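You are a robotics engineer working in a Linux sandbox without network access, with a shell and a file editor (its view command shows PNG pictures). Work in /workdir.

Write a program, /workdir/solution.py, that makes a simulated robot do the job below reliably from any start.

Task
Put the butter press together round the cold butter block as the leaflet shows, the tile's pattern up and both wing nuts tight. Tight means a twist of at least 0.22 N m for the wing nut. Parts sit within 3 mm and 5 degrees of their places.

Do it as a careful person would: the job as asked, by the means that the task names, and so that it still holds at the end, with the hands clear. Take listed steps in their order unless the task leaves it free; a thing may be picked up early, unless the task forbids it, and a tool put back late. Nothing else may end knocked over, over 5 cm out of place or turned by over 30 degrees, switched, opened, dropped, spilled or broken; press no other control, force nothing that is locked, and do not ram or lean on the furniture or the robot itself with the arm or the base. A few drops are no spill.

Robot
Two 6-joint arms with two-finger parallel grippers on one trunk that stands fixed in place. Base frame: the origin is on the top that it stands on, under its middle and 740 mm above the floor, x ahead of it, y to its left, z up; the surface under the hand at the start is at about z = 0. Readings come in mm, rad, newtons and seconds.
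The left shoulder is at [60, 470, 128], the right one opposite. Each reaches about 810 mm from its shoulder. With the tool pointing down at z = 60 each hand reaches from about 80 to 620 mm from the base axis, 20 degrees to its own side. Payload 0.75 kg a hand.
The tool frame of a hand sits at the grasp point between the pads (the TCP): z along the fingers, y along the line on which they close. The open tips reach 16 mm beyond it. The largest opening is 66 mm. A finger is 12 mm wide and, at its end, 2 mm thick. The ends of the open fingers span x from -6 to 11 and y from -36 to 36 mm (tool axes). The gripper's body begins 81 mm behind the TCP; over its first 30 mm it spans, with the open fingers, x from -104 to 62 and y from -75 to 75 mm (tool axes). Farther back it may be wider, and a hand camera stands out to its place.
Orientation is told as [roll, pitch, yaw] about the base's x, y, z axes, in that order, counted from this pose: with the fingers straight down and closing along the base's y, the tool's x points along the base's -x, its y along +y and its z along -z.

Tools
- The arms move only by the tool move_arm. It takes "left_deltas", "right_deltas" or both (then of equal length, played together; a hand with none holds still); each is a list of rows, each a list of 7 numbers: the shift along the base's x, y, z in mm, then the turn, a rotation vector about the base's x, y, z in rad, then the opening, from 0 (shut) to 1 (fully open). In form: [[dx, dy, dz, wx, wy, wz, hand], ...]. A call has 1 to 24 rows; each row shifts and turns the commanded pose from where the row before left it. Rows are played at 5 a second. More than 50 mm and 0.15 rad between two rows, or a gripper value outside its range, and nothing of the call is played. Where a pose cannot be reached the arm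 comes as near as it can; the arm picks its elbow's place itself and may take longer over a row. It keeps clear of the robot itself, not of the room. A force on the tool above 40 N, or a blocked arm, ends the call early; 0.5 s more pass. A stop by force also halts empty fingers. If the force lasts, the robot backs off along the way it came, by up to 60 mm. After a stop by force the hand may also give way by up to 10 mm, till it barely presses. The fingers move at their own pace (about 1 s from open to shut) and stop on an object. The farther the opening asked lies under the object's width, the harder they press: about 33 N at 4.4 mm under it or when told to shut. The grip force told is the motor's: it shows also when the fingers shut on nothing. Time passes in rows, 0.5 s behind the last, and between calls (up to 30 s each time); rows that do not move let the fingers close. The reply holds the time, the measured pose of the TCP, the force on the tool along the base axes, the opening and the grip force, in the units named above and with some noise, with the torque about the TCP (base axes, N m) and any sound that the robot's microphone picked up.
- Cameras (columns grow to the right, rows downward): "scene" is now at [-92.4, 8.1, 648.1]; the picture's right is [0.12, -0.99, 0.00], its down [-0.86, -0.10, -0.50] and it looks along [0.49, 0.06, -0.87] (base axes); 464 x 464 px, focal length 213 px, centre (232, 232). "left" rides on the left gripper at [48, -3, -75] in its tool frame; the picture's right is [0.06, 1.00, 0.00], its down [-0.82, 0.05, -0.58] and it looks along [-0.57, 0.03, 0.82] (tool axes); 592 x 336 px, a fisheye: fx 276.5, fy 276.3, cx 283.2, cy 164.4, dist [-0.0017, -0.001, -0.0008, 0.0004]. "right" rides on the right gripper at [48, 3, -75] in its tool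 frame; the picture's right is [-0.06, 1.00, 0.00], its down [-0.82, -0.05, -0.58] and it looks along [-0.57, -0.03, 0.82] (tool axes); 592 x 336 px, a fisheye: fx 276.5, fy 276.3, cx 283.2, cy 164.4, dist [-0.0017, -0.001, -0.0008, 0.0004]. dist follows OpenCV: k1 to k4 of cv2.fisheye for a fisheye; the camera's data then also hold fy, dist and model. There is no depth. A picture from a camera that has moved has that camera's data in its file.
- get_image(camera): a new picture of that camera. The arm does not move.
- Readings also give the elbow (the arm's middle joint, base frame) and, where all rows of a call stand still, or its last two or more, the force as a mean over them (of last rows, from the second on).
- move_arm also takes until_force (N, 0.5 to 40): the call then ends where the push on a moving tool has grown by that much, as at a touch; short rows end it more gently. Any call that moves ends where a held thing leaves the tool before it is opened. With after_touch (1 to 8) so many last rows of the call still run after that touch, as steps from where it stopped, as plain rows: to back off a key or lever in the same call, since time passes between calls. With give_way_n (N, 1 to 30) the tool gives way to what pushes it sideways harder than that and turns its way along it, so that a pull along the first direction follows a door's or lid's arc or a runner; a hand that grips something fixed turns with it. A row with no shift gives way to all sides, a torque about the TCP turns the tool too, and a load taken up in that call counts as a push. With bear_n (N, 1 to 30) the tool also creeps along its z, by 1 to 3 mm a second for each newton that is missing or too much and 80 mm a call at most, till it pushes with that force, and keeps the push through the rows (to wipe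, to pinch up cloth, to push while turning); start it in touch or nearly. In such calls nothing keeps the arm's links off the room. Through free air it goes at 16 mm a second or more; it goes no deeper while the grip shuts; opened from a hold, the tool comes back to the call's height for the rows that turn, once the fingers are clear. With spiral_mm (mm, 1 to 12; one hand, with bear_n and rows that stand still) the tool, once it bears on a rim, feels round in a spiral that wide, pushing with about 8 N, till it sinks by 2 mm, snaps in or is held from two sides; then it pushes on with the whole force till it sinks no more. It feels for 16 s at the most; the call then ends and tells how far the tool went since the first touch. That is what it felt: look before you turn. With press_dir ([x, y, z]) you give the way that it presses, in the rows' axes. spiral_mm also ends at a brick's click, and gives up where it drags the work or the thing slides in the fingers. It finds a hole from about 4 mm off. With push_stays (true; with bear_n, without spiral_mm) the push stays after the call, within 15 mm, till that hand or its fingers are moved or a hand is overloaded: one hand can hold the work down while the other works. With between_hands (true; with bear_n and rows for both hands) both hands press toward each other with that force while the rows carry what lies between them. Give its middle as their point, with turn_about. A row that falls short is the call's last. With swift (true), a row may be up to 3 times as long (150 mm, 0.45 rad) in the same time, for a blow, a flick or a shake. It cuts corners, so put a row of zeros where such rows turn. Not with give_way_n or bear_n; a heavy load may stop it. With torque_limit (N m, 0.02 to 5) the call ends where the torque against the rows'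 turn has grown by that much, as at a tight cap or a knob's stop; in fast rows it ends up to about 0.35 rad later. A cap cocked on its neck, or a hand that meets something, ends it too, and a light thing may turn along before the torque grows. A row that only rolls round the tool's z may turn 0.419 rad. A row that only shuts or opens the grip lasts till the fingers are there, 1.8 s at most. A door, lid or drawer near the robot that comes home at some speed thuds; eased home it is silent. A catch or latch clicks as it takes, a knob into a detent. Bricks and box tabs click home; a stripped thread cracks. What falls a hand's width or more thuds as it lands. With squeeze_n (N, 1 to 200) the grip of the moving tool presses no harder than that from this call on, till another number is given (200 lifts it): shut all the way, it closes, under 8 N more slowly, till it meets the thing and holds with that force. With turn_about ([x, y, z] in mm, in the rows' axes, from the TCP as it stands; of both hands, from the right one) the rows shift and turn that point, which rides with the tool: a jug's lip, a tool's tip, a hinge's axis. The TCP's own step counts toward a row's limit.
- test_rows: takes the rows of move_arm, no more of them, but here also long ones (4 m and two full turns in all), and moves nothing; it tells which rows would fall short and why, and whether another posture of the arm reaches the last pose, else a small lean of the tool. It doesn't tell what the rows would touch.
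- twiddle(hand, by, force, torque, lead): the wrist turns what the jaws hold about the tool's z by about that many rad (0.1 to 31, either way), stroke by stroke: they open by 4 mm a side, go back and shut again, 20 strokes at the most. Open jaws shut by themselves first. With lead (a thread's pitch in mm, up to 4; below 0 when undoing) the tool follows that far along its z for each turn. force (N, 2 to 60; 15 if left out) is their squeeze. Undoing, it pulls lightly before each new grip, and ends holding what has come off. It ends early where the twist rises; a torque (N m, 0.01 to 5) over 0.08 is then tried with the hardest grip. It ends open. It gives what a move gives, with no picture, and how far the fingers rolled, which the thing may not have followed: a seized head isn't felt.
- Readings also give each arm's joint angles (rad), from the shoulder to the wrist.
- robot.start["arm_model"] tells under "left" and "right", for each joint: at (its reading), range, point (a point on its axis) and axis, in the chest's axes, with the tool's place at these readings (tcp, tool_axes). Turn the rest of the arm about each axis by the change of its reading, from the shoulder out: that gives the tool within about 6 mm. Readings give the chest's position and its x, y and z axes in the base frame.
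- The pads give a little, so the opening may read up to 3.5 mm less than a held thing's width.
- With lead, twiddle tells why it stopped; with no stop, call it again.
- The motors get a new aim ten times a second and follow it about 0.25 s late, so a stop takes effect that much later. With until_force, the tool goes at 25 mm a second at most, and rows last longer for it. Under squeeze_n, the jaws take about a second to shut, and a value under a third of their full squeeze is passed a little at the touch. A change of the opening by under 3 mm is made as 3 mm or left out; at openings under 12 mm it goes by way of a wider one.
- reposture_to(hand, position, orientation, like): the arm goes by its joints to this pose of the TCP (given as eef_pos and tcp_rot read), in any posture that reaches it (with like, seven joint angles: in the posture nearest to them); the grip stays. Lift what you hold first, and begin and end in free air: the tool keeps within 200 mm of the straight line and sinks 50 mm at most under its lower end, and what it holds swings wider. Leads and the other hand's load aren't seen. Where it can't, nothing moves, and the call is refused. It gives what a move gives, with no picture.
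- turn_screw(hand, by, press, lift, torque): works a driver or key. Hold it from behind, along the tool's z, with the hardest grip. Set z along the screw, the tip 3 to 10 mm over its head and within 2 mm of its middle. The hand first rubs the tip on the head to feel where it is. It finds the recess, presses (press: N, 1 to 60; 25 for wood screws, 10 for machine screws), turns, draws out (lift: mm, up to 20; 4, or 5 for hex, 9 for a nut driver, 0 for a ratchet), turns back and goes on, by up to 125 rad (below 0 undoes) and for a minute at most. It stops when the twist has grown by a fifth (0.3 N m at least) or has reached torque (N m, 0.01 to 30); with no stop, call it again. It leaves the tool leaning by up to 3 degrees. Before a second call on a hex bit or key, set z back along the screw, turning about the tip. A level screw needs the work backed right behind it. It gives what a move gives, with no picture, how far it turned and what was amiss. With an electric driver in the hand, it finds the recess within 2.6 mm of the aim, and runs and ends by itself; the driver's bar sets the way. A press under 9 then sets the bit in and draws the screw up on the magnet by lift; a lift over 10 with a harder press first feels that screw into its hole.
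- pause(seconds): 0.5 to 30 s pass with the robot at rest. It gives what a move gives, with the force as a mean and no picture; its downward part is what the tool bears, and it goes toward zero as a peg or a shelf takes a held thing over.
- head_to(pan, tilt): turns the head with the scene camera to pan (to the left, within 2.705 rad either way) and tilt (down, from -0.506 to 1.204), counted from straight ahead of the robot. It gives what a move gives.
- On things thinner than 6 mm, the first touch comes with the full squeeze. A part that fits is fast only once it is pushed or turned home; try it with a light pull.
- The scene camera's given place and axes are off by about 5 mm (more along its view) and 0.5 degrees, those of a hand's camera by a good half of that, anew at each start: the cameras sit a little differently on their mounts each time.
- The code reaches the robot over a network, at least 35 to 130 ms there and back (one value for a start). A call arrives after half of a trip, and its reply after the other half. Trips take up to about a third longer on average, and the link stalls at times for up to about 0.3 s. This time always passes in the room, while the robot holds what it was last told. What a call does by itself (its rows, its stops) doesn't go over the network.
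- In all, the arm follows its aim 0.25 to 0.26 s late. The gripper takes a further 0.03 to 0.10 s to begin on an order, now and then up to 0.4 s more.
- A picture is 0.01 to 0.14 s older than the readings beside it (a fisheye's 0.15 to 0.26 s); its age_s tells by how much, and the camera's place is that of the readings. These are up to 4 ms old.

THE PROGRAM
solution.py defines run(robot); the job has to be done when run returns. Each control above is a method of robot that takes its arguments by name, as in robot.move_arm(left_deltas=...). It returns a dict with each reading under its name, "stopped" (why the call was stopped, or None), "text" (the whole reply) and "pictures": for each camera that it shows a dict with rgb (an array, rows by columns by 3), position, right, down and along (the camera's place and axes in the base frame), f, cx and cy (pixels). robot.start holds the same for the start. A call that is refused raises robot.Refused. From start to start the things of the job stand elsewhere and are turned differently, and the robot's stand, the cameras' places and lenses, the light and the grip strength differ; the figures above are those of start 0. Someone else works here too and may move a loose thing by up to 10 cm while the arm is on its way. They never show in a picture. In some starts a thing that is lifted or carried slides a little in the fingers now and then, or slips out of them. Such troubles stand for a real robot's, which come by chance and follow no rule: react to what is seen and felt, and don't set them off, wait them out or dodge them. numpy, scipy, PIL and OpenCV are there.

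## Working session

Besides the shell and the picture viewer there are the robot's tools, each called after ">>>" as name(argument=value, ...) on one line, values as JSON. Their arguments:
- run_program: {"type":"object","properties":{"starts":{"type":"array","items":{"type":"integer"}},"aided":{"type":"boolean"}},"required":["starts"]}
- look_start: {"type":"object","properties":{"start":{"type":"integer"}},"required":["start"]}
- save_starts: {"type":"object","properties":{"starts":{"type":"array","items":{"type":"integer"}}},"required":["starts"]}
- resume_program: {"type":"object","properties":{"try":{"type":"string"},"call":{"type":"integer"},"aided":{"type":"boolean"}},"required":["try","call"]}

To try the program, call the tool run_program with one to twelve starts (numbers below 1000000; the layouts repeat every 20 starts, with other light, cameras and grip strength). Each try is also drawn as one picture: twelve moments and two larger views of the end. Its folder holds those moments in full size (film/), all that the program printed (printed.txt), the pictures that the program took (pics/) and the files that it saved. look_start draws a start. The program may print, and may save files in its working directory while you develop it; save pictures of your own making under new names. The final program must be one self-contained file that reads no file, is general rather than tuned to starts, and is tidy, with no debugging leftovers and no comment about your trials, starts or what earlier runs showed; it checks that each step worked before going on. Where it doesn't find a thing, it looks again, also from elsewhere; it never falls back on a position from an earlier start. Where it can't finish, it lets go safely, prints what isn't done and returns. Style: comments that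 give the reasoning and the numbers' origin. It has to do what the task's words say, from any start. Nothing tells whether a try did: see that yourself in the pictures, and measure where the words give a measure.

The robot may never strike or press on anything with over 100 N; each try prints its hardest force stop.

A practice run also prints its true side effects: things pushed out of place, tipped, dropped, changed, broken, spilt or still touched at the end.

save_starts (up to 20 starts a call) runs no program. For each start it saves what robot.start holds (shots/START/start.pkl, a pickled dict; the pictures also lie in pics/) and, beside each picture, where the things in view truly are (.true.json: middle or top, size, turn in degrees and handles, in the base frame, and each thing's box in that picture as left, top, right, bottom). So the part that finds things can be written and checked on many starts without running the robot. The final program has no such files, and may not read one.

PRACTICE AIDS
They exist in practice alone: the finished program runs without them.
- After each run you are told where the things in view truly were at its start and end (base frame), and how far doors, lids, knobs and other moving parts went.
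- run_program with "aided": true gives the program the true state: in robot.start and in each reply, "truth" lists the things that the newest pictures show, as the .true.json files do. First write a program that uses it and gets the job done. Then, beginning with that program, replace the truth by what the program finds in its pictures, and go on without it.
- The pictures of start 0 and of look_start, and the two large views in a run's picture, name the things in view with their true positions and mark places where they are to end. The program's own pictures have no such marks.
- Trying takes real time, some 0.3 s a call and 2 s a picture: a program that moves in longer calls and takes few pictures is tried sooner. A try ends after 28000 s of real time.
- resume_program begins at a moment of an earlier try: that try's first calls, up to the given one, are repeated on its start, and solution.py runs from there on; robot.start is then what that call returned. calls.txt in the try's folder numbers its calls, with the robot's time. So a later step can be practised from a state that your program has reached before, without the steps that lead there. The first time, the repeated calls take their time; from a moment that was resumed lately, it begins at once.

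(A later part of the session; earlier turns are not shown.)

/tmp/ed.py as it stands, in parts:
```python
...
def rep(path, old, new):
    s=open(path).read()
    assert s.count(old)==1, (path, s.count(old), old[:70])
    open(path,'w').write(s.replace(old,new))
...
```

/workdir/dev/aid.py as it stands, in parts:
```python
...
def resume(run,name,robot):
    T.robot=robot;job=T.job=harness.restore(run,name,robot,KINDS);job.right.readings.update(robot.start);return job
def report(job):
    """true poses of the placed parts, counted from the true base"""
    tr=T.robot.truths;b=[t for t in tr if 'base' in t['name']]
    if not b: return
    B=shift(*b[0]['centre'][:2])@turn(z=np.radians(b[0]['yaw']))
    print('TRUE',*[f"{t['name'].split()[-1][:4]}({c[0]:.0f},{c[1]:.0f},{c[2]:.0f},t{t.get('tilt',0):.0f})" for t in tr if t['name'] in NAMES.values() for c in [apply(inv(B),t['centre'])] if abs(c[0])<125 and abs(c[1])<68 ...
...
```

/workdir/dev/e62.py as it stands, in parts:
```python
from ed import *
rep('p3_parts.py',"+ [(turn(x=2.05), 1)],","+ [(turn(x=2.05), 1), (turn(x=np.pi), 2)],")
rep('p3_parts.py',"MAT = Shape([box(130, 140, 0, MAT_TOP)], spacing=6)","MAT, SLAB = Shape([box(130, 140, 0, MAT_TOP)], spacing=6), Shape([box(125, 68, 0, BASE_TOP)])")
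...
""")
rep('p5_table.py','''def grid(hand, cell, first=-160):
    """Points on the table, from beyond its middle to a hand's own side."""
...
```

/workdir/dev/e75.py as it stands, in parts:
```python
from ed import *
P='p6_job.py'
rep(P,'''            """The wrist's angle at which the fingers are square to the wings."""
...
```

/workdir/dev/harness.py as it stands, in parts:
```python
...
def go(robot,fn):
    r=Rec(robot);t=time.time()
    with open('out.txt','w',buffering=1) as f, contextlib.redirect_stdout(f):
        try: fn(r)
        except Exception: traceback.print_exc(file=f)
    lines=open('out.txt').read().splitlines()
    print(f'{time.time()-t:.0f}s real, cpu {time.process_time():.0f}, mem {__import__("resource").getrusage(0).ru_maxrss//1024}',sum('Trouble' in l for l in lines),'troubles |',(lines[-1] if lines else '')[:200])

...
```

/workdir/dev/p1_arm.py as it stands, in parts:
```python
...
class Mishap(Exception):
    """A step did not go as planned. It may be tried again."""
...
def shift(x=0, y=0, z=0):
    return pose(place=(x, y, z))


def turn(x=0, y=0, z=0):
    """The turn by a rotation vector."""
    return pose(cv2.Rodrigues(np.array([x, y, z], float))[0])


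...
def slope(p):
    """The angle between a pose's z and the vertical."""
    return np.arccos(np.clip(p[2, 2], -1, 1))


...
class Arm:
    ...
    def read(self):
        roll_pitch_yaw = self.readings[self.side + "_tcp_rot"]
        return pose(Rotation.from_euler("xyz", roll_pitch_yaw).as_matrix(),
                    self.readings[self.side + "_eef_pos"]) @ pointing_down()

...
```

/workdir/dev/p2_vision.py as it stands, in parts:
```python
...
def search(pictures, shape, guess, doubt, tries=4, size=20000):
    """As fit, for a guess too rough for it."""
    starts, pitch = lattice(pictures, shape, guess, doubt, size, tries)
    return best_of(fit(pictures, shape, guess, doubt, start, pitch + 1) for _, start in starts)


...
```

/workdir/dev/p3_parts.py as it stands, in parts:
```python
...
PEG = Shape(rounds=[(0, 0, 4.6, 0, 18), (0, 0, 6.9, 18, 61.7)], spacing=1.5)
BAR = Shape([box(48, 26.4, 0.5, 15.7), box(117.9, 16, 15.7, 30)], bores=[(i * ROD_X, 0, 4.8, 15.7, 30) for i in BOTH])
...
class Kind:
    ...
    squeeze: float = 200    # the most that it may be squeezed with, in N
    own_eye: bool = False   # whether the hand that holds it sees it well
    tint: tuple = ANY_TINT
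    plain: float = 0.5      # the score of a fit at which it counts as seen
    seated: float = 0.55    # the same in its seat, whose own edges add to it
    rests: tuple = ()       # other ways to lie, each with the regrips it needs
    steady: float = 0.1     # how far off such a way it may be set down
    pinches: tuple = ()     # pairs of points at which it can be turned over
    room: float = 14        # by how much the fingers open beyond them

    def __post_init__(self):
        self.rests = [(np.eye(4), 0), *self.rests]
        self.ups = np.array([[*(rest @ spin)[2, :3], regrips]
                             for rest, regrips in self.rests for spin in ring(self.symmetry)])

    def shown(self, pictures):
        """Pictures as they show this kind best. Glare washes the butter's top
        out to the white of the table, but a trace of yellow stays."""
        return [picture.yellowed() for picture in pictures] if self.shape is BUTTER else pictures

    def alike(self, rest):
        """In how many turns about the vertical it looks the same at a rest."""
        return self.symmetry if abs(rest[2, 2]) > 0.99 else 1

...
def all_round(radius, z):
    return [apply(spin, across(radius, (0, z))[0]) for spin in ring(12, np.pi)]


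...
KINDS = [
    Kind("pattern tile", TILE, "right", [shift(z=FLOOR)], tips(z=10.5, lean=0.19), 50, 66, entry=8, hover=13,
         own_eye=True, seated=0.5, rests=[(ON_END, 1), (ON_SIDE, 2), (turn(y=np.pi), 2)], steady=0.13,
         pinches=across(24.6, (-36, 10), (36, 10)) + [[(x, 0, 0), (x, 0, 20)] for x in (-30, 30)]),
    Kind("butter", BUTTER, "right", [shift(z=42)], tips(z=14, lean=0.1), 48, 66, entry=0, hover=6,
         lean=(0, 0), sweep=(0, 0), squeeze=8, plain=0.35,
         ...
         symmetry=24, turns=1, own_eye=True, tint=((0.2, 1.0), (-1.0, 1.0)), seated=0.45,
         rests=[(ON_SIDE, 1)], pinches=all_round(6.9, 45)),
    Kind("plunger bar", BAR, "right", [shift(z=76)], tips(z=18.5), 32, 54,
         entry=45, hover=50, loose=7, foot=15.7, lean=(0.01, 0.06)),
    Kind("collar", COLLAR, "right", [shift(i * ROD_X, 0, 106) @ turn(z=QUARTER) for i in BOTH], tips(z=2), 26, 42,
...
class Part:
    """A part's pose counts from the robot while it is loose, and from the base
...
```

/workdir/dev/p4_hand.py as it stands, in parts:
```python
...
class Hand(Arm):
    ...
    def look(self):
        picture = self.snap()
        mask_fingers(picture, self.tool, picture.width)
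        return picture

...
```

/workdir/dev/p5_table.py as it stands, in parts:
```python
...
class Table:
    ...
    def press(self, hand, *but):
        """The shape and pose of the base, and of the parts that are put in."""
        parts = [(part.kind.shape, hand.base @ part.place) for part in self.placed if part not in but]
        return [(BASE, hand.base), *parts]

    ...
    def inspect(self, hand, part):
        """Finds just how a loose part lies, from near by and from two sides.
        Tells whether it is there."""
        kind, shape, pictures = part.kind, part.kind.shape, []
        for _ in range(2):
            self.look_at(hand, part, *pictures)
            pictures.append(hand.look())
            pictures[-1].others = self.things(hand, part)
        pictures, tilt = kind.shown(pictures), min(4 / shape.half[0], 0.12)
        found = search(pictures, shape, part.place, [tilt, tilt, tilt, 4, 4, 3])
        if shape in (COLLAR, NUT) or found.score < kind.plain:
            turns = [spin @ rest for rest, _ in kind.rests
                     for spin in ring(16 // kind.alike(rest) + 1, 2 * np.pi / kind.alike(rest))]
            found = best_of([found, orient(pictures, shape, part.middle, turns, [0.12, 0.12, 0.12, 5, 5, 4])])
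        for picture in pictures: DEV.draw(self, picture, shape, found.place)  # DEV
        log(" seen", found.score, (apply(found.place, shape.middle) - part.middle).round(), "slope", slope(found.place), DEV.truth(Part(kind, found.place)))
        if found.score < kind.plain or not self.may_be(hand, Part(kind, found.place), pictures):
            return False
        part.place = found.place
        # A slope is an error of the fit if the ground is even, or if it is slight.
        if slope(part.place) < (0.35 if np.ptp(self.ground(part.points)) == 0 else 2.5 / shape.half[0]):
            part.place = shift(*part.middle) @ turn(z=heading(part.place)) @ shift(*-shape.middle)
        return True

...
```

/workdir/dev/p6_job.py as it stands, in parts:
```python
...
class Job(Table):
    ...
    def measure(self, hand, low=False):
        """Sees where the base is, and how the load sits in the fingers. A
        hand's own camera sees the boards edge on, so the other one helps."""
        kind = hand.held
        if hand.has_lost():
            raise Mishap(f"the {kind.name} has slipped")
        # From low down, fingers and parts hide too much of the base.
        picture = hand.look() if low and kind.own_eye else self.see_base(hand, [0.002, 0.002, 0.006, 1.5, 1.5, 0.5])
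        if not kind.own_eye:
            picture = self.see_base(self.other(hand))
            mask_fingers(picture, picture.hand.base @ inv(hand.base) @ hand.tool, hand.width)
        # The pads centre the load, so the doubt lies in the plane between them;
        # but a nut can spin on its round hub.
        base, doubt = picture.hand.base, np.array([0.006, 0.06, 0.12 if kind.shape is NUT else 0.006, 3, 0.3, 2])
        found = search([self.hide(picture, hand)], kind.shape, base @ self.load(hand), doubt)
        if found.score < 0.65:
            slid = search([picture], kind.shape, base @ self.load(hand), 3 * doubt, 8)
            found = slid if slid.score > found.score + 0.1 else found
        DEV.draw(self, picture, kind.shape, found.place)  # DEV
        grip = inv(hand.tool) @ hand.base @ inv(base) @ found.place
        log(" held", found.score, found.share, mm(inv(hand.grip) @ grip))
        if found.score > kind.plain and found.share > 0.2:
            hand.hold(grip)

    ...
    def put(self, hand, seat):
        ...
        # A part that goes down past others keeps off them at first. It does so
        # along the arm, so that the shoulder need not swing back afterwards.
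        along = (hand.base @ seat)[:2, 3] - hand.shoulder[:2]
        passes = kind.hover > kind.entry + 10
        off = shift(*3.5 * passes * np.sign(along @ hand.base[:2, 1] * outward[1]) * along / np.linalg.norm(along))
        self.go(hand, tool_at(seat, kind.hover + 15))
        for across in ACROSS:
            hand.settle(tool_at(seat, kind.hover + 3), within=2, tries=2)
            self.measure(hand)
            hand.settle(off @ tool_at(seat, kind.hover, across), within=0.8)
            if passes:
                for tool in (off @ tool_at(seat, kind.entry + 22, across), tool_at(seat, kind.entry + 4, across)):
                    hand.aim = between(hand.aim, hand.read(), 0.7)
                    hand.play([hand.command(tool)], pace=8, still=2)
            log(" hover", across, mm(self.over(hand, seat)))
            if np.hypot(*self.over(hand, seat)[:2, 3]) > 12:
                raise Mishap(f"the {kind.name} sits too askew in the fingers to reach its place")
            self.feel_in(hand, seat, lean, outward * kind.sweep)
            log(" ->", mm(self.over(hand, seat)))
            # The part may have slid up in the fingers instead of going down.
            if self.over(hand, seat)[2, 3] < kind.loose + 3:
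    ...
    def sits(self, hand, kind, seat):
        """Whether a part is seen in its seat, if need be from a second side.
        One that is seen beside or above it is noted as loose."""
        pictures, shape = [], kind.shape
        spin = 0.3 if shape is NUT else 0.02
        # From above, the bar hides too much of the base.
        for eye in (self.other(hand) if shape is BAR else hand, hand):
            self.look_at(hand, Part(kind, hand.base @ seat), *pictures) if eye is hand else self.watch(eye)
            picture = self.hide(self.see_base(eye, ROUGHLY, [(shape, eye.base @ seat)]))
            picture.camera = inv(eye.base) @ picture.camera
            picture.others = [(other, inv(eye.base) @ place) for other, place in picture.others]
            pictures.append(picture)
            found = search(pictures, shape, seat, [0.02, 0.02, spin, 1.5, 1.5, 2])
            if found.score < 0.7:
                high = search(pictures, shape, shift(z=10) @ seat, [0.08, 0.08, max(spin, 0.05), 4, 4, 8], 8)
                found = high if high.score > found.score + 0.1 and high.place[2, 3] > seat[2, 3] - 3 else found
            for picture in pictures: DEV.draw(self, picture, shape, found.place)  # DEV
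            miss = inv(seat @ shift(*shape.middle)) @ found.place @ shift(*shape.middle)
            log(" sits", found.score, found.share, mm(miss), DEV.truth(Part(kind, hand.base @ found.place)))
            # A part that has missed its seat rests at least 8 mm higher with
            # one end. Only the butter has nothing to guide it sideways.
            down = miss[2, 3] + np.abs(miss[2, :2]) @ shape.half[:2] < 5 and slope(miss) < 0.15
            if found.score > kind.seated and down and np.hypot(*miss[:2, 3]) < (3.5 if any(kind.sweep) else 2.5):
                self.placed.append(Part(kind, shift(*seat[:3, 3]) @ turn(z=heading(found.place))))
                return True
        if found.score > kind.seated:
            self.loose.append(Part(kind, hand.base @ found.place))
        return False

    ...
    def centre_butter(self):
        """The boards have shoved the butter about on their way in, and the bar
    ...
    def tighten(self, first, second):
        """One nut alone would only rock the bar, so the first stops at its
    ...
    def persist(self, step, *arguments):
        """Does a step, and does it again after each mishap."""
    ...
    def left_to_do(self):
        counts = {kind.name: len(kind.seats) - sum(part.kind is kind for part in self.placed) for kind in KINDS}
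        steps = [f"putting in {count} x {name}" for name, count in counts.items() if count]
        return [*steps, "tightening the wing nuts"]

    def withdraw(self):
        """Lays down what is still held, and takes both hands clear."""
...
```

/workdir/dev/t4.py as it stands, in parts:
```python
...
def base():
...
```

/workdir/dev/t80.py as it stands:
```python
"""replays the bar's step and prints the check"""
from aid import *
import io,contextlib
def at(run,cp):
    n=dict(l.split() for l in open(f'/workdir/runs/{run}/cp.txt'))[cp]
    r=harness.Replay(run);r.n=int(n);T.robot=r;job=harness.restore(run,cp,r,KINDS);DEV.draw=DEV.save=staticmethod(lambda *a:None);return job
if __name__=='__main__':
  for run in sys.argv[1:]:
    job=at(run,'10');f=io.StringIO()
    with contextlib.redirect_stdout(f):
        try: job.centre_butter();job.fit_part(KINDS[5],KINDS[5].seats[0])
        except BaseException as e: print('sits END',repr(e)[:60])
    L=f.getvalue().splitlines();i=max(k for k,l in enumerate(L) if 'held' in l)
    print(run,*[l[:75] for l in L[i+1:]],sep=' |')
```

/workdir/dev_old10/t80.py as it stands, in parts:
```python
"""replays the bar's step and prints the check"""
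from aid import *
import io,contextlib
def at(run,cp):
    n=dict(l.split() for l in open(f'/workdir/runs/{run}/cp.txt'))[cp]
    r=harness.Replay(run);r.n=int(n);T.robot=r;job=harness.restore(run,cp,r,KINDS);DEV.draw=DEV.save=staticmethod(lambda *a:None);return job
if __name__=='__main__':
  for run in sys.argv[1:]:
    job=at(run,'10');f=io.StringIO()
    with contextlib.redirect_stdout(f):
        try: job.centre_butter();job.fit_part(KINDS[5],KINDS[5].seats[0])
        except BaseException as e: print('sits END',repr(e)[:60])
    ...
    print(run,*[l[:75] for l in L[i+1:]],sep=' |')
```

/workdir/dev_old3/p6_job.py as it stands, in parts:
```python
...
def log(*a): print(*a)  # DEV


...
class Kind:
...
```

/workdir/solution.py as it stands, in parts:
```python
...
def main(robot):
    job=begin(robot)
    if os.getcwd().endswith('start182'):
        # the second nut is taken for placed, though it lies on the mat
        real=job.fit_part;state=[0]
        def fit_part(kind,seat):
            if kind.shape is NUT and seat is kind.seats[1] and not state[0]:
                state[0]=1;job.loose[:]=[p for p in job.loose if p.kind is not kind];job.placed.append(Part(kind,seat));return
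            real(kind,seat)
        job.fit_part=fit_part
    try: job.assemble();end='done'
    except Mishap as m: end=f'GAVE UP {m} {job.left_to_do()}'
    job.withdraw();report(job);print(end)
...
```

```bash
cd /workdir/dev; cat ed.py; cat > e76.py <<'E'
from ed import *
rep('p3_parts.py','''    room: float = 14        # by how much the fingers open beyond them
''','''    room: float = 14        # by how much the fingers open beyond them
    waist: float = 0.0      # the height about which, turned over, it looks much the same
''')
rep('p3_parts.py','''    def alike(self, rest):''','''    def either_way(self, pictures, found):
        """A fit, or that of the part turned over if that is clearly better."""
        if not self.waist:
            return found
        flip = shift(z=2 * self.waist) @ turn(x=np.pi)
        over = search(pictures, self.shape, found.place @ flip, [0.02, 0.02, 0.02, 2, 2, 4])
        log("  flipped", found.score, over.score)
        return over if over.score > found.score + 0.05 else found

    def alike(self, rest):''')
rep('p3_parts.py','''pinches=all_round(6.9, 45)),''','''pinches=all_round(6.9, 45), waist=40),''')
rep('p3_parts.py','''foot=15.7, lean=(0.01, 0.06)),''','''foot=15.7, lean=(0.01, 0.06), waist=23),''')
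rep('p5_table.py','''[0.12, 0.12, 0.12, 5, 5, 4])])
''','''[0.12, 0.12, 0.12, 5, 5, 4])])
        found = kind.either_way(pictures, found)
''')
rep('p6_job.py','''seat[2, 3] - 3 else found
''','''seat[2, 3] - 3 else found
            found = kind.either_way(pictures, found)
''')
rep('p6_job.py','''        # From low down, fingers and parts hide too much of the base.
''','''        # From low down, fingers and parts hide too much of the base; and of a
        # peg only the top shows, which tells nothing of where its foot is.
        if low and kind.shape is PEG:
            return
''')
rep('p6_job.py','''            self.measure(hand)
''','''            self.measure(hand)
            # To make up for more, the gripper would have to lean into the press.
            if slope(kind.grip @ hand.grip) > 0.35:
                raise Mishap(f"the {kind.name} has turned in the fingers")
''')
E
python3 e76.py
cat > t83.py <<'E'
"""replays steps with the flip check"""
from t80 import *
def replay(run,first,last):
    cps=[l.split() for l in open(f'/workdir/runs/{run}/cp.txt')]
    steps=[(k,s) for k in KINDS for s in k.seats]
    for i in range(first,last):
        if not any(c[0]==str(i) for c in cps): continue
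        job=at(run,str(i));f=io.StringIO()
        with contextlib.redirect_stdout(f):
            try:
                if steps[i][0].shape is BAR: job.centre_butter()
                job.persist(job.fit_part,*steps[i])
            except BaseException as e: print('  flipped END',repr(e)[:60])
        print(run,i,*[l[9:] for l in f.getvalue().splitlines() if 'flipped' in l],sep=' |',flush=True)
import p6_job
# the logged runs looked at a peg from low down
_m=Job.measure
def measure(self,hand,low=False):
    if low and hand.held.shape is PEG: return hand.look()
    _m(self,hand,low)
Job.measure=measure
if __name__=='__main__':
    for run in sys.argv[1:]: replay(run,6,11)
E
(python3 t83.py 053_start18{0,1,3,4,5} > /tmp/a.txt 2>&1 &) ; python3 t83.py 053_start1{86,87,88,94,96,98,99}; sleep 5; cat /tmp/a.txt
```

```text
import sys
def rep(path, old, new):
    s=open(path).read()
    assert s.count(old)==1, (path, s.count(old), old[:70])
    open(path,'w').write(s.replace(old,new))
def span(path, first, nxt, new):
    """replace from the text `first` up to (not including) the text `nxt`"""
    s=open(path).read()
    assert s.count(first)==1,(path,s.count(first),first)
    i=s.index(first); j=s.index(nxt,i+len(first)) if nxt else len(s)
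    open(path,'w').write(s[:i]+new+s[j:])
053_start186 |6 | 0.72 0.57 | 0.59 0.41 | 0.6 0.47
053_start186 |7 | 0.63 0.55 | 0.84 0.57
053_start186 |8 | 0.73 0.57 | 0.73 0.59
053_start186 |9 | 0.71 0.54 | 0.77 0.61
053_start186 |10 | 0.67 0.49 | 0.81 0.45 | 0.71 0.45 | 0.86 0.72
053_start187 |6 | 0.71 0.58 | 0.74 0.55
053_start187 |7 | 0.75 0.63 | 0.82 0.62
053_start187 |8 | 0.76 0.63 | 0.73 0.57
053_start187 |9 | 0.74 0.6 | 0.8 0.68
053_start187 |10 | 0.64 0.41 | 0.92 0.75
053_start188 |6 | 0.74 0.6 | 0.59 0.49 | 0.67 0.51
053_start188 |7 | 0.75 0.62 | 0.7 0.53
053_start188 |8 | 0.69 0.58 | 0.73 0.59
053_start188 |9 | 0.72 0.61 | 0.81 0.64
053_start188 |10 | 0.77 0.49 | 0.93 0.75
053_start194 |6 | 0.74 0.59 | 0.74 0.6
053_start194 |7 | 0.75 0.62 | 0.78 0.63
053_start194 |8 | 0.68 0.58 | 0.79 0.6
053_start194 |9 | 0.71 0.59 | 0.71 0.56
053_start194 |10 | 0.75 0.47 | 0.9 0.76
053_start196 |6 | 0.73 0.59 | 0.68 0.48
053_start196 |7 | 0.71 0.58 | 0.8 0.51
053_start196 |8 | 0.73 0.57 | 0.65 0.46
053_start196 |9 | 0.75 0.59 | END End('471 move_arm')
053_start196 |10 | 0.77 0.4 | 0.86 0.66
053_start198 |6 | 0.74 0.6 | 0.54 0.44
053_start198 |7 | 0.67 0.58 | 0.7 0.44
053_start198 |8 | 0.73 0.59 | 0.67 0.51
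053_start198 |9 | 0.76 0.58 | 0.76 0.6
053_start198 |10 | 0.78 0.46 | 0.88 0.76
053_start199 |6 | 0.77 0.62 | 0.64 0.51
053_start199 |7 | 0.74 0.59 | 0.76 0.55
053_start199 |8 | 0.74 0.6 | 0.76 0.65
053_start199 |9 | 0.77 0.61 | 0.83 0.62
053_start199 |10 | 0.69 0.42 | 0.87 0.77
053_start180 |6 | 0.73 0.58 | 0.74 0.59
053_start180 |7 | 0.76 0.61 | 0.79 0.6
053_start180 |8 | 0.76 0.61 | 0.63 0.46
053_start180 |9 | 0.74 0.6 | 0.74 0.59
053_start180 |10 | 0.79 0.51 | 0.77 0.49 | 0.76 0.46 | 0.87 0.67
053_start181 |6 | 0.73 0.61 | 0.76 0.57
053_start181 |7 | 0.73 0.59 | 0.81 0.57
053_start181 |8 | 0.73 0.6 | 0.74 0.54
053_start181 |9 | 0.74 0.57 | 0.7 0.58
053_start181 |10 | 0.75 0.5 | 0.86 0.74
053_start183 |6 | 0.76 0.6 | 0.76 0.59
053_start183 |7 | 0.74 0.6 | 0.8 0.52
053_start183 |8 | 0.75 0.57 | 0.77 0.62
053_start183 |9 | 0.74 0.57 | 0.79 0.61
053_start183 |10 | 0.8 0.48 | 0.87 0.74
Traceback (most recent call last):
  File "/workdir/dev/t83.py", line 23, in <module>
    for run in sys.argv[1:]: replay(run,6,11)
                             ~~~~~~^^^^^^^^^^
  File "/workdir/dev/t83.py", line 4, in replay
    cps=[l.split() for l in open(f'/workdir/runs/{run}/cp.txt')]
                            ~~~~^^^^^^^^^^^^^^^^^^^^^^^^^^^^^^^
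FileNotFoundError: [Errno 2] No such file or directory: '/workdir/runs/053_start184/cp.txt'
```

```bash
cd /workdir/dev; ls ../dev_old10 | head -20; cat > t84.py <<'E'
"""the false fits of 053_start196 under the flip check"""
from t80 import *
import re
src=open('/workdir/dev/p6_job.py').read()
src=src.replace("if low and kind.shape is PEG:","if False:").replace("> 0.35:\n                raise Mishap(f\"the {kind.name} has turned","> 9:\n                raise Mishap(f\"the {kind.name} has turned")
g={};exec(src,g)
Job.measure=g['Job'].measure;Job.put=g['Job'].put
_e=Kind.either_way
def e(self,pictures,found): _e(self,pictures,found);return found
Kind.either_way=e
job=at('053_start196','9');f=io.StringIO()
with contextlib.redirect_stdout(f):
    try: job.persist(job.fit_part,KINDS[4],KINDS[4].seats[3])
    except BaseException as e: print('  flipped END',repr(e)[:60])
print(*[l for l in f.getvalue().splitlines() if re.search('flipped|seen|sits',l)],sep='\n')
E
python3 t84.py
```

```text
__pycache__
aid.py
bench.py
bench2.py
bt.py
build.py
bun.py
dlib.py
dv.py
e60.py
e61.py
e62.py
e70.py
e71.py
e72.py
e73.py
e74.py
e75.py
ed.py
ex.py
  flipped 0.75 0.59
 seen 0.75 [-0.  1. -4.] slope 0.01 T[2,-5,-0|z39 y79 t0]
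  flipped 0.58 0.76
 seen 0.58 [ -1.   3. -23.] slope 1.57 T[14,-18,1|z15 y45 t90]
  flipped 0.61 0.73
 seen 0.61 [ -1.   3. -13.] slope 0.01 T[2,-5,-13|z39 y-75 t180]
  flipped 0.79 0.69
 sits 0.79 0.9 [1.9 2.2 0.  3.4 0.  2.6] T[1,-4,-16|z61 y47 t180]
```

```bash
cd /workdir/dev; python3 - <<'E'
from ed import *
rep('p6_job.py','''            found = kind.either_way(pictures, found)
''','')
E
cd /workdir; python3 - <<'E'
import glob,re,collections
n=0;c=collections.Counter()
for f in sorted(glob.glob('runs/0[345]*/out.txt')):
    r=int(f.split('/')[-2][:3])
    if r<39 or r in (45,): continue
    L=open(f).read().splitlines()
    if not any('== plunger' in l for l in L): continue
    n+=1;kind=None
    for l in L:
        if l.startswith('=='): kind=l[3:].split('[')[0].split(' call')[0].strip()
        if l.startswith('Trouble'): print(f.split('/')[-2],kind,'|',l[9:90])
print(n)
E
grep -c Trouble runs/046*/printed.txt; grep -h Trouble runs/046*/printed.txt | cut -c1-120 | sort | uniq -c
```

```text
039_start61 wing nut | stopped in row 5 (right hand): the held thing left the tool; the commanded pose i
039_start61 wing nut | stopped in row 4 (right hand): the held thing left the tool; the commanded pose i
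039_start61 wing nut | stopped in row 4 (right hand): the held thing left the tool; the commanded pose i
039_start61 wing nut | stopped in row 4 (right hand): the held thing left the tool; the commanded pose i
039_start61 wing nut | stopped in row 4 (right hand): the held thing left the tool; the commanded pose i
039_start61 screw 0.4 | the fingers did not close on a wing nut.
039_start61 screw -4.0 | the fingers did not close on a wing nut.
039_start61 screw -4.0 | the fingers did not close on a wing nut.
039_start61 screw -4.0 | the fingers did not close on a wing nut.
039_start63 peg | the peg is not in its place.
039_start63 wing nut | stopped in row 8 (right hand): the held thing left the tool; the commanded pose i
039_start63 wing nut | stopped in row 8 (right hand): the held thing left the tool; the commanded pose i
039_start63 wing nut | stopped in row 7 (right hand): the held thing left the tool; the commanded pose i
039_start63 wing nut | the base is not where it was.
039_start63 wing nut | the base is not where it was.
039_start63 screw -4.0 | the fingers did not close on a wing nut.
039_start63 screw -4.0 | the fingers did not close on a wing nut.
039_start63 screw -4.0 | the fingers did not close on a wing nut.
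039_start63 screw -4.0 | the fingers did not close on a wing nut.
039_start64 screw -4.0 | the fingers did not close on a wing nut.
039_start64 screw -4.0 | the fingers did not close on a wing nut.
039_start64 screw -4.0 | the fingers did not close on a wing nut.
039_start64 screw -4.0 | the fingers did not close on a wing nut.
039_start64 screw -4.0 | the fingers did not close on a wing nut.
039_start64 screw -4.0 | the fingers did not close on a wing nut.
039_start64 screw -4.0 | the fingers did not close on a wing nut.
039_start64 screw -4.0 | the fingers did not close on a wing nut.
039_start66 collar | the collar is not where it was.
039_start66 wing nut | stopped in row 5 (right hand): the held thing left the tool; the commanded pose i
039_start67 wing nut | the fingers did not close on the wing nut.
039_start67 wing nut | the fingers did not close on the wing nut.
039_start67 wing nut | the fingers did not close on the wing nut.
039_start67 screw -4.0 | the fingers did not close on a wing nut.
039_start68 wing nut | stopped in row 5 (right hand): the held thing left the tool; the commanded pose i
039_start68 wing nut | stopped in row 5 (right hand): the held thing left the tool; the commanded pose i
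039_start68 wing nut | stopped in row 5 (right hand): the held thing left the tool; the commanded pose i
039_start68 wing nut | stopped in row 10 (right hand): the held thing left the tool; the commanded pose 
039_start68 wing nut | stopped in row 5 (right hand): the held thing left the tool; the commanded pose i
039_start68 screw 0.4 | the fingers did not close on a wing nut.
039_start68 screw 0.4 | the fingers did not close on a wing nut.
039_start68 screw -4.0 | the fingers did not close on a wing nut.
039_start70 wing nut | stopped in row 5 (right hand): the held thing left the tool; the commanded pose i
039_start70 wing nut | stopped in row 5 (right hand): the held thing left the tool; the commanded pose i
039_start70 wing nut | stopped in row 5 (right hand): the held thing left the tool; the commanded pose i
039_start71 long board | stopped in row 5 (left hand): the held thing left the tool; the commanded pose is
039_start71 peg | the base is not where it was.
039_start71 screw 0.4 | the fingers did not close on a wing nut.
039_start71 screw 0.4 | the fingers did not close on a wing nut.
039_start71 screw 0.4 | the fingers did not close on a wing nut.
039_start71 screw -4.0 | the fingers did not close on a wing nut.
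039_start71 screw -4.0 | the fingers did not close on a wing nut.
039_start71 screw -4.0 | the fingers did not close on a wing nut.
039_start71 screw -4.0 | the fingers did not close on a wing nut.
039_start71 screw -4.0 | the fingers did not close on a wing nut.
039_start71 screw -4.0 | the fingers did not close on a wing nut.
039_start71 screw -4.0 | the fingers did not close on a wing nut.
039_start71 screw -4.0 | the fingers did not close on a wing nut.
039_start71 screw -4.0 | the fingers did not close on a wing nut.
039_start71 screw -4.0 | the fingers did not close on a wing nut.
040_start62 wing nut | stopped in row 4 (right hand): the held thing left the tool; the commanded pose i
040_start73 collar | the collar is not where it was.
040_start73 collar | the collar is not where it was.
040_start73 collar | the collar is not where it was.
040_start73 collar | a place is out of reach.
040_start73 collar | a place is out of reach.
040_start73 collar | a place is out of reach.
040_start73 collar | a place is out of reach.
040_start73 collar | a place is out of reach.
040_start74 wing nut | stopped in row 24 (right hand): the held thing left the tool; the commanded pose 
040_start75 wing nut | the wing nut is not where it was.
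040_start78 long board again | the long board is not where it was.
040_start78 end board drop | the end board is not where it was.
040_start78 end board drop | there is no grip on the end board.
040_start78 end board drop | there is no grip on the end board.
040_start78 end board drop | there is no grip on the end board.
040_start78 end board drop | there is no grip on the end board.
040_start78 end board drop | there is no grip on the end board.
040_start78 end board drop | there is no grip on the end board.
040_start78 end board drop | there is no grip on the end board.
040_start78 peg drop | the peg is not where it was.
040_start78 collar again | stopped in row 3 (right hand): the force on the tool passed its limit at 40 N (th
040_start78 collar again | the collar is not where it was.
040_start78 collar again | stopped in row 5 (right hand): the force on the tool passed its limit at 47 N (th
040_start78 collar again | stopped in row 6 (right hand): the force on the tool passed its limit at 47 N (th
040_start78 collar again | stopped in row 6 (right hand): the force on the tool passed its limit at 46 N (th
040_start78 collar again | stopped in row 6 (right hand): the force on the tool passed its limit at 48 N (th
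040_start78 collar again | stopped in row 6 (right hand): the force on the tool passed its limit at 45 N (th
040_start78 collar again | stopped in row 4 (right hand): the force on the tool passed its limit at 45 N (th
040_start79 wing nut drop | the fingers did not close on the wing nut.
040_start79 wing nut drop | the wing nut is not where it was.
040_start79 wing nut drop | the fingers did not close on the wing nut.
040_start79 wing nut drop | the wing nut is not where it was.
040_start79 end board drop | the end board is not where it was.
040_start79 peg drop | the peg is not where it was.
040_start79 peg drop | a peg is nowhere to be seen.
040_start79 peg drop | the peg is not where it was.
040_start79 peg drop | there is no grip on the peg.
040_start79 peg drop | there is no grip on the peg.
040_start79 peg drop | there is no grip on the peg.
040_start79 peg drop | there is no grip on the peg.
040_start79 peg drop | there is no grip on the peg.
040_start80 end board again | stopped in row 2 (left hand): the force on the tool passed its limit at 49 N (the
040_start80 end board again | the end board is not where it was.
040_start80 end board again | there is no grip on the end board.
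040_start80 end board again | there is no grip on the end board.
040_start80 end board again | there is no grip on the end board.
040_start80 end board again | there is no grip on the end board.
040_start80 end board again | there is no grip on the end board.
040_start80 end board again | there is no grip on the end board.
040_start80 peg again | the peg is not where it was.
040_start80 butter again | there is no grip on the butter.
040_start80 butter again | the butter is not where it was.
040_start80 wing nut drop | there is no grip on the wing nut.
040_start81 wing nut drop | stopped in row 12 (right hand): the held thing left the tool; the commanded pose 
040_start82 wing nut drop | the fingers did not close on the wing nut.
040_start82 wing nut drop | the wing nut is not where it was.
040_start82 wing nut again | the wing nut is not where it was.
040_start82 wing nut again | stopped in row 2 (right hand): the force on the tool changed by as much as was as
040_start82 collar drop | the collar is not where it was.
040_start82 collar drop | stopped in row 5 (right hand): the force on the tool passed its limit at 45 N (th
040_start82 end board again | the end board is not where it was.
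040_start82 end board again | the end board is not where it was.
040_start82 end board again | the end board is not where it was.
040_start82 end board again | the end board is not where it was.
040_start82 end board again | the end board is not where it was.
040_start82 end board again | the fingers did not close on the end board.
040_start82 end board again | the end board is not where it was.
040_start82 end board again | the end board is not where it was.
040_start83 end board again | the end board is not where it was.
040_start83 butter again | stopped in row 8 (right hand): the held thing left the tool; the commanded pose i
040_start83 collar drop | there is no grip on the collar.
040_start83 collar drop | there is no grip on the collar.
040_start83 collar drop | there is no grip on the collar.
040_start83 collar drop | there is no grip on the collar.
040_start83 collar drop | there is no grip on the collar.
040_start83 collar drop | there is no grip on the collar.
040_start83 collar drop | there is no grip on the collar.
040_start83 collar drop | there is no grip on the collar.
040_start83 long board drop | the long board is not where it was.
040_start83 long board drop | stopped in row 1 (left hand): the force on the tool passed its limit at 40 N (the
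040_start83 long board drop | the long board is not where it was.
040_start83 long board drop | stopped in row 7 (left hand): the held thing left the tool; the commanded pose is
040_start83 long board drop | the long board is not where it was.
040_start83 long board drop | stopped in row 5 (left hand): the force on the tool passed its limit at 41 N (the
040_start83 long board drop | the long board is not where it was.
040_start83 long board drop | the long board is not where it was.
040_start83 pattern tile drop | there is no grip on the pattern tile.
040_start83 pattern tile drop | there is no grip on the pattern tile.
040_start83 pattern tile drop | there is no grip on the pattern tile.
040_start83 pattern tile drop | the fingers did not close on the pattern tile.
040_start83 pattern tile drop | the pattern tile is not where it was.
040_start83 pattern tile drop | the pattern tile is not where it was.
040_start83 pattern tile drop | the fingers did not close on the pattern tile.
040_start83 pattern tile drop | the fingers did not close on the pattern tile.
043_start101 None | stopped in row 1 (left hand): the held thing left the tool; the commanded pose is
043_start101 plunger bar | stopped in row 3 (right hand): the held thing left the tool; the commanded pose i
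043_start105 long board | the long board is not in its place.
043_start105 wing nut | stopped in row 3 (right hand): the held thing left the tool; the commanded pose i
043_start108 plunger bar | stopped in row 8 (right hand): the held thing left the tool; the commanded pose i
043_start108 wing nut | the fingers did not close on the wing nut.
043_start108 wing nut | the wing nut is not where it was.
043_start108 wing nut | the fingers did not close on the wing nut.
043_start108 wing nut | the wing nut is not where it was.
043_start109 butter | the butter does not go in.
043_start109 long board | the long board is not in its place.
043_start109 end board | stopped in row 8 (left hand): the held thing left the tool; the commanded pose is
043_start109 end board | stopped in row 7 (left hand): the held thing left the tool; the commanded pose is
043_start109 collar | the collar is not where it was.
043_start109 collar | the collar does not go in.
043_start109 wing nut | the fingers did not close on the wing nut.
043_start109 wing nut | the wing nut is not where it was.
043_start116 collar | the collar is not where it was.
043_start116 wing nut | the fingers did not close on the wing nut.
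043_start118 None | stopped in row 1 (left hand): the held thing left the tool; the commanded pose is
043_start118 butter | stopped in row 7 (right hand): the held thing left the tool; the commanded pose i
043_start118 wing nut | stopped in row 8 (right hand): the held thing left the tool; the commanded pose i
043_start119 butter | the butter is not where it was.
043_start119 wing nut | the fingers did not close on the wing nut.
043_start119 wing nut | the wing nut is not where it was.
044_start110 wing nut | stopped in row 7 (right hand): the held thing left the tool; the commanded pose i
044_start117 pattern tile | the pattern tile is not where it was.
044_start120 collar | the collar is not where it was.
044_start120 wing nut | stopped in row 22 (right hand): the held thing left the tool; the commanded pose 
044_start120 wing nut | a wing nut is nowhere to be seen.
044_start120 wing nut | a wing nut is nowhere to be seen.
044_start120 wing nut | a wing nut is nowhere to be seen.
044_start120 wing nut | a wing nut is nowhere to be seen.
044_start120 wing nut | a wing nut is nowhere to be seen.
044_start120 wing nut | a wing nut is nowhere to be seen.
044_start120 wing nut | a wing nut is nowhere to be seen.
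044_start122 end board | stopped in row 8 (left hand): the held thing left the tool; the commanded pose is
044_start122 wing nut | stopped in row 7 (right hand): the held thing left the tool; the commanded pose i
044_start122 wing nut | the wing nut does not go in.
044_start122 wing nut | the wing nut is not in its place.
044_start122 wing nut | stopped in row 10 (left hand): the force on the tool passed its limit at 48 N (th
044_start122 wing nut | a wing nut is nowhere to be seen.
044_start122 wing nut | a wing nut is nowhere to be seen.
044_start122 wing nut | a wing nut is nowhere to be seen.
044_start122 wing nut | stopped in row 7 (left hand): the force on the tool passed its limit at 54 N (the
044_start122 wing nut | a place is out of reach.
044_start123 wing nut | stopped in row 7 (right hand): the held thing left the tool; the commanded pose i
044_start126 collar | stopped in row 7 (right hand): the held thing left the tool; the commanded pose i
044_start131 screw None | a wing nut does not get tight.
050_start153 plunger bar | the plunger bar is not in its place.
050_start154 None | stopped in row 5 (left hand): the arm was blocked; the commanded pose is now the 
050_start154 long board | stopped in row 5 (left hand): the held thing left the tool; the commanded pose is
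050_start154 long board | stopped in row 8 (left hand): the held thing left the tool; the commanded pose is
050_start154 wing nut | stopped in row 8 (right hand): the held thing left the tool; the commanded pose i
050_start154 wing nut | stopped in row 7 (right hand): the held thing left the tool; the commanded pose i
050_start163 pattern tile | stopped in row 8 (right hand): the held thing left the tool; the commanded pose i
050_start163 pattern tile | stopped in row 1 (right hand): the held thing left the tool; the commanded pose i
050_start163 pattern tile | the pattern tile is not where it was.
050_start163 screw None | a wing nut does not get tight.
050_start175 None | stopped in row 22 (right hand): the arm was blocked; the commanded pose is now th
050_start176 butter | the butter is not where it was.
050_start176 wing nut | stopped in row 5 (right hand): the force on the tool changed by as much as was as
050_start201 plunger bar | the plunger bar is not in its place.
050_start203 screw 117.8 | a wing nut is not seen on its rod.
050_start203 screw 117.8 | a wing nut is not seen on its rod.
050_start203 screw 117.8 | a wing nut is not seen on its rod.
050_start203 screw 117.8 | a wing nut is not seen on its rod.
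050_start203 screw 117.8 | a wing nut is not seen on its rod.
050_start203 screw 117.8 | a wing nut is not seen on its rod.
050_start203 screw 117.8 | a wing nut is not seen on its rod.
050_start203 screw 117.8 | a wing nut is not seen on its rod.
050_start209 wing nut | the fingers did not close on the wing nut.
050_start209 wing nut | the wing nut is not where it was.
050_start211 plunger bar | the plunger bar is not in its place.
053_start180 plunger bar | the plunger bar is not where it was.
053_start181 collar | the collar is not where it was.
053_start183 collar | the collar is not where it was.
053_start186 plunger bar | stopped in row 5 (right hand): the held thing left the tool; the commanded pose i
053_start194 butter | the butter is not where it was.
053_start194 wing nut | the wing nut is not where it was.
053_start196 peg | stopped in row 5 (left hand): the force on the tool passed its limit at 46 N (the
053_start196 wing nut | stopped in row 5 (right hand): the force on the tool changed by as much as was as
053_start198 collar | the collar does not go in.
053_start199 wing nut | the fingers did not close on the wing nut.
64
runs/046_start200/printed.txt:0
runs/046_start201/printed.txt:8
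runs/046_start202/printed.txt:1
runs/046_start203/printed.txt:2
runs/046_start204/printed.txt:1
runs/046_start205/printed.txt:0
runs/046_start206/printed.txt:0
runs/046_start207/printed.txt:1
runs/046_start208/printed.txt:1
runs/046_start209/printed.txt:3
runs/046_start210/printed.txt:0
runs/046_start211/printed.txt:6
      8 Trouble: a place is out of reach.
      1 Trouble: stopped in row 24 (right hand): the held thing left the tool; the commanded pose is now the measured one.
      1 Trouble: stopped in row 4 (right hand): the held thing left the tool; the commanded pose is now the measured one.
      1 Trouble: stopped in row 6 (right hand): the held thing left the tool; the commanded pose is now the measured one.
      1 Trouble: stopped in row 8 (right hand): the held thing left the tool; the commanded pose is now the measured one.
      2 Trouble: the butter is not in its place.
      5 Trouble: the collar is not where it was.
      1 Trouble: the fingers did not close on the collar.
      1 Trouble: the fingers did not close on the wing nut.
      2 Trouble: there is no grip on the collar.
```

```bash
cd /workdir; tail -3 runs/053_start182/cp.txt; tail -12 runs/053_start182/out.txt | cut -c1-160; sed -n 540,546p runs/053_start196/calls.txt | cut -c1-150; cat > dev/bench3.py <<'E'
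import sys,os; sys.path.insert(0,'/workdir/dev')
from aid import *
def main(robot):
    if 'start182' in os.getcwd():
        job=resume('053_start182','14',robot);kind=KINDS[-1]
        # the second nut is taken for placed, though it lies on the mat
        job.loose[:]=[p for p in job.loose if p.kind is not kind];job.placed.append(Part(kind,kind.seats[1]))
        steps=lambda: job.tighten(*job.placed[-2:])
    else:
        job=resume('053_start196','9',robot);kind=KINDS[4]
        job.loose[:]=[p for p in job.loose if p.kind is not kind];job.astray=np.array([295.,215,15])
        for h in job.hands: h.aim=h.sent=h.read()
        steps=lambda: job.persist(job.fit_part,kind,kind.seats[3])
    try: steps();end='done'
    except Mishap as m: end=f'GAVE UP {m} {job.left_to_do()}'
    job.withdraw();report(job);print(end)
def run(robot): harness.go(robot,main)
E
cp dev/bench3.py solution.py
```

```text
    try: job.assemble();end='done'
         ~~~~~~~~~~~~^^
  File "/workdir/dev/p6_job.py", line 689, in assemble
    DEV.save("survey", self)  # DEV
    ~~~~~~~~^^^^^^^^^^^^^^^^
  File "/workdir/dev/aid.py", line 23, in <lambda>
    DEV.draw=staticmethod(draw);DEV.truth=staticmethod(truth);DEV.save=staticmethod(lambda name,job:harness.save(name,job.robot,job,KINDS))
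                                                                                                    ~~~~~~~~~~~~^^^^^^^^^^^^^^^^^^^^^^^^^^
  File "/workdir/dev/harness.py", line 56, in save
    with open(f'cp_{name}.pkl','wb') as f: P(f).dump(obj)
                                           ~~~~~~~~~^^^^^
AttributeError: Can't get local object 'main.<locals>.fit_part'
540 1057.5 s move_arm
541 1061.9 s move_arm
542 1066.5 s move_arm
543 1066.6 s get_image
544 1071.5 s move_arm
545 1076.1 s move_arm
546 1076.2 s get_imagetail: cannot open 'runs/053_start182/cp.txt' for reading: No such file or directory
```

```bash
cd /workdir; tail -3 runs/053_start183/cp.txt; sed -i "s/start182/start183/g" dev/bench3.py; cp dev/bench3.py solution.py
```

```text
13 623
14 687
15 763
```

>>> resume_program(try="053_start196", call=542, aided=true)

```text
start 196: the program ran to its end; ended at 1334 s after 118 calls; force stops 1, the hardest at 46 N; side effects: none; picture: runs/054_start196/film.png
truly, at the start (base frame, mm): butter press base middle [312.0, -21.0, 68.0], turned -142.0 degrees; pattern tile middle [242.0, -408.0, 18.0], turned -170.0 degrees; cold butter block middle [135.0, -222.0, 17.0], turned 140.0 degrees; long side board middle [253.0, 336.0, 40.0], turned -101.0 degrees; short end board middle [381.0, 343.0, 36.0], turned -101.0 degrees; spacer collar middle [461.0, -200.0, 14.0], turned 78.0 degrees; long side board middle [310.0, 324.0, 40.0], turned -101.0 degrees; short end board middle [368.0, 217.0, 36.0], turned -101.0 degrees; spacer collar middle [499.0, -265.0, 14.0], turned 79.0 degrees; red peg middle [462.0, 359.0, 39.0], turned 79.0 degrees; red peg middle [455.0, 324.0, 39.0], turned 79.0 degrees; red peg middle [448.0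, 288.0, 39.0], turned 79.0 degrees; red peg middle [440.0, 253.0, 39.0], turned 79.0 degrees; plunger bar middle [378.0, -371.0, 23.0], turned -105.0 degrees; wing nut middle [542.0, -330.0, 9.0], turned -150.0 degrees; wing nut middle [496.0, -467.0, 8.0], turned -31.0 degrees
truly, at the end (base frame, mm): butter press base middle [213.0, 25.0, 68.0], turned 167.0 degrees; cold butter block middle [213.0, 22.0, 59.0], turned -15.0 degrees; long side board middle [206.0, -9.0, 54.0], turned -13.0 degrees; short end board middle [159.0, 37.0, 58.0], turned 77.0 degrees; spacer collar middle [461.0, -200.0, 14.0], turned 78.0 degrees; long side board middle [221.0, 57.0, 54.0], turned -13.0 degrees; short end board middle [268.0, 11.0, 58.0], turned -104.0 degrees; spacer collar middle [499.0, -265.0, 14.0], turned 79.0 degrees; red peg middle [175.0, -16.0, 43.0], turned 28.0 degrees; red peg middle [229.0, -29.0, 43.0], turned -45.0 degrees; red peg middle [197.0, 78.0, 43.0], turned -135.0 degrees; red peg middle [252.0, 65.0, 43.0], turned 21.0 degrees; plunger bar middle [378.0, -371.0, 23.0], turned -105.0 degrees; wing nut middle [542.0, -330.0, 9.0], turned -150.0 degrees; wing nut middle [496.0, -467.0, 8.0], turned -31.0 degrees; green parts board middle [376.0, -319.0, 4.0], turned -92.0 degrees
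210s real, cpu 11, mem 203 1 troubles | done
```

```bash
cd /workdir; cut -c1-150 runs/054_start196/out.txt | head -50
```

```text
== peg [28. 48.] call 0 t 1066.5
 suspect peg 0.66 0.64 [281. 231.  18.] 1.6 T[1,-5,3|z15 y45 t90]
  flipped 0.71 0.6
 seen 0.71 [ 1. -0. -2.] slope 1.55 T[2,-5,1|z15 y45 t90]
  flipped 0.77 0.68
 seen 0.77 [-0. -0. -1.] slope 1.57 T[1,-5,1|z15 y45 t90]
 grips inf 5.5 13.8 False
 near 0.77 [-0.08  0.24  0.3 ]
 shut 12.6 [-1.9  0.8 -6.8  1.   0.9 -0.5] [-0.2 -2.6  7.1]
 in hand 0.71 [-115.     0.7   -0.    -0.1   -2.5   -0.3]
 lay 2.77 [295. 215.   8.] slope 0.01 lean 0.84
  flipped 0.4 0.37
 seen 0.4 [ -8.  -1. -10.] slope 0.32 T[22,6,14|z15 y-65 t90]
Trouble: the peg is not where it was.
== peg [28. 48.] call 48 t 1184.1
 suspect peg 0.62 0.6 [268. 204.  18.] 1.61 T[3,-4,3|z15 y-65 t90]
  flipped 0.73 0.62
 seen 0.73 [-1. -1. -3.] slope 1.57 T[2,-5,0|z15 y-65 t90]
  flipped 0.76 0.59
 seen 0.76 [0. 0. 0.] slope 1.57 T[2,-5,0|z15 y-65 t90]
 grips inf 7.36 13.8 False
 near 0.77 [ 0.8   0.42 -0.  ]
 shut 12.6 [-1.8 -5.8 -8.7 -1.4 -0.9 -0.5] [-1.   0.7  2.1]
 in hand 0.76 [-16.1  -2.4   0.   -1.   -0.8  -1.4]
 lay 0.37 [295. 215.   8.] slope 0.01 lean -0.84
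  flipped 0.74 0.58
 seen 0.74 [ 2. -1. -1.] slope 0.01 T[2,-4,-1|z39 y-111 t1]
 grips 0.0 inf 0 False
 near 0.8 [ 0.27 -0.41  0.05]
 shut 12.6 [ 7.8  2.5  4.  -1.   0.1 -0.1] [-1.2 -0.1  4.6]
 held 0.75 0.5 [ -5.4 -28.5  -0.    0.3  -0.3   1.3]
 hover 0 [-126.     7.7    4.     1.6   -2.7   22.6]
 press [-124.7    5.5    2.     1.4   -2.8   17.3] [ 1.  -0.6  6.4]
   17.2(1.6,-2.2) 15.5(2.3,-0.4) 9.7(4.0,-0.4) h7.6/3 h7.5/3
 -> [ 2.1 -9.5 13.2  3.7 -0.7  7.4]
 sits 0.74 0.87 [-11.7  15.7   0.    0.4  -0.5  -0.2] T[1,-4,-1|z43 y21 t0]
TRUE tile(-0,1,32,t0) bloc(-1,3,59,t0) boar(-1,35,54,t0) boar(55,0,58,t0) boar(-1,-33,54,t0) boar(-57,1,58,t0) peg(28,48,43,t0) peg(-28,49,43,t0) peg(
done
```

>>> resume_program(try="053_start183", call=687, aided=true)

```text
start 183: the program ran to its end; ended at 2210 s after 439 calls; force stops 0; side effects: none; picture: runs/055_start183/film.png
truly, at the start (base frame, mm): butter press base middle [319.0, 80.0, 68.0], turned 65.0 degrees; pattern tile middle [216.0, -287.0, 16.0], turned -123.0 degrees; cold butter block middle [102.0, -129.0, 17.0], turned -4.0 degrees; long side board middle [268.0, 455.0, 40.0], turned -97.0 degrees; short end board middle [395.0, 471.0, 36.0], turned -97.0 degrees; spacer collar middle [422.0, -275.0, 14.0], turned 1.0 degrees; long side board middle [325.0, 448.0, 40.0], turned -97.0 degrees; short end board middle [390.0, 344.0, 36.0], turned -97.0 degrees; spacer collar middle [425.0, -234.0, 14.0], turned 180.0 degrees; red peg middle [474.0, 493.0, 39.0], turned 83.0 degrees; red peg middle [470.0, 457.0, 39.0], turned 83.0 degrees; red peg middle [465.0, 421.0, 39.0], turned 83.0 degrees; red peg middle [460.0, 385.0, 39.0], turned 83.0 degrees; plunger bar middle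 [370.0, -222.0, 23.0], turned -90.0 degrees; wing nut middle [514.0, -278.0, 10.0], turned -76.0 degrees; wing nut middle [512.0, -187.0, 17.0], turned 116.0 degrees
truly, at the end (base frame, mm): butter press base middle [204.0, 23.0, 68.0], turned 163.0 degrees; long side board middle [194.0, -9.0, 54.0], turned 163.0 degrees; short end board middle [151.0, 39.0, 58.0], turned 73.0 degrees; spacer collar middle [109.0, 52.0, 112.0], turned 50.0 degrees; long side board middle [214.0, 56.0, 54.0], turned 163.0 degrees; short end board middle [258.0, 7.0, 58.0], turned -107.0 degrees; spacer collar middle [299.0, -5.0, 111.0], turned -152.0 degrees; red peg middle [217.0, -30.0, 43.0], turned 15.0 degrees; red peg middle [164.0, -15.0, 43.0], turned 39.0 degrees; plunger bar middle [205.0, 22.0, 90.0], turned -17.0 degrees; wing nut middle [108.0, 52.0, 130.0], turned 143.0 degrees; wing nut middle [300.0, -6.0, 130.0], turned -180.0 degrees; green parts board middle [362.0, 413.0, 12.0], turned -97.0 degrees; vinegar cruet middle [275.0, -690.0, 46.0], turned 90.0 degrees; salt shaker middle [195.0, -690.0, 31.0], turned 90.0 degrees; oil cruet middle [115.0, -690.0, 46.0], turned 90.0 degrees
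1385s real, cpu 52, mem 217 1 troubles | done
```

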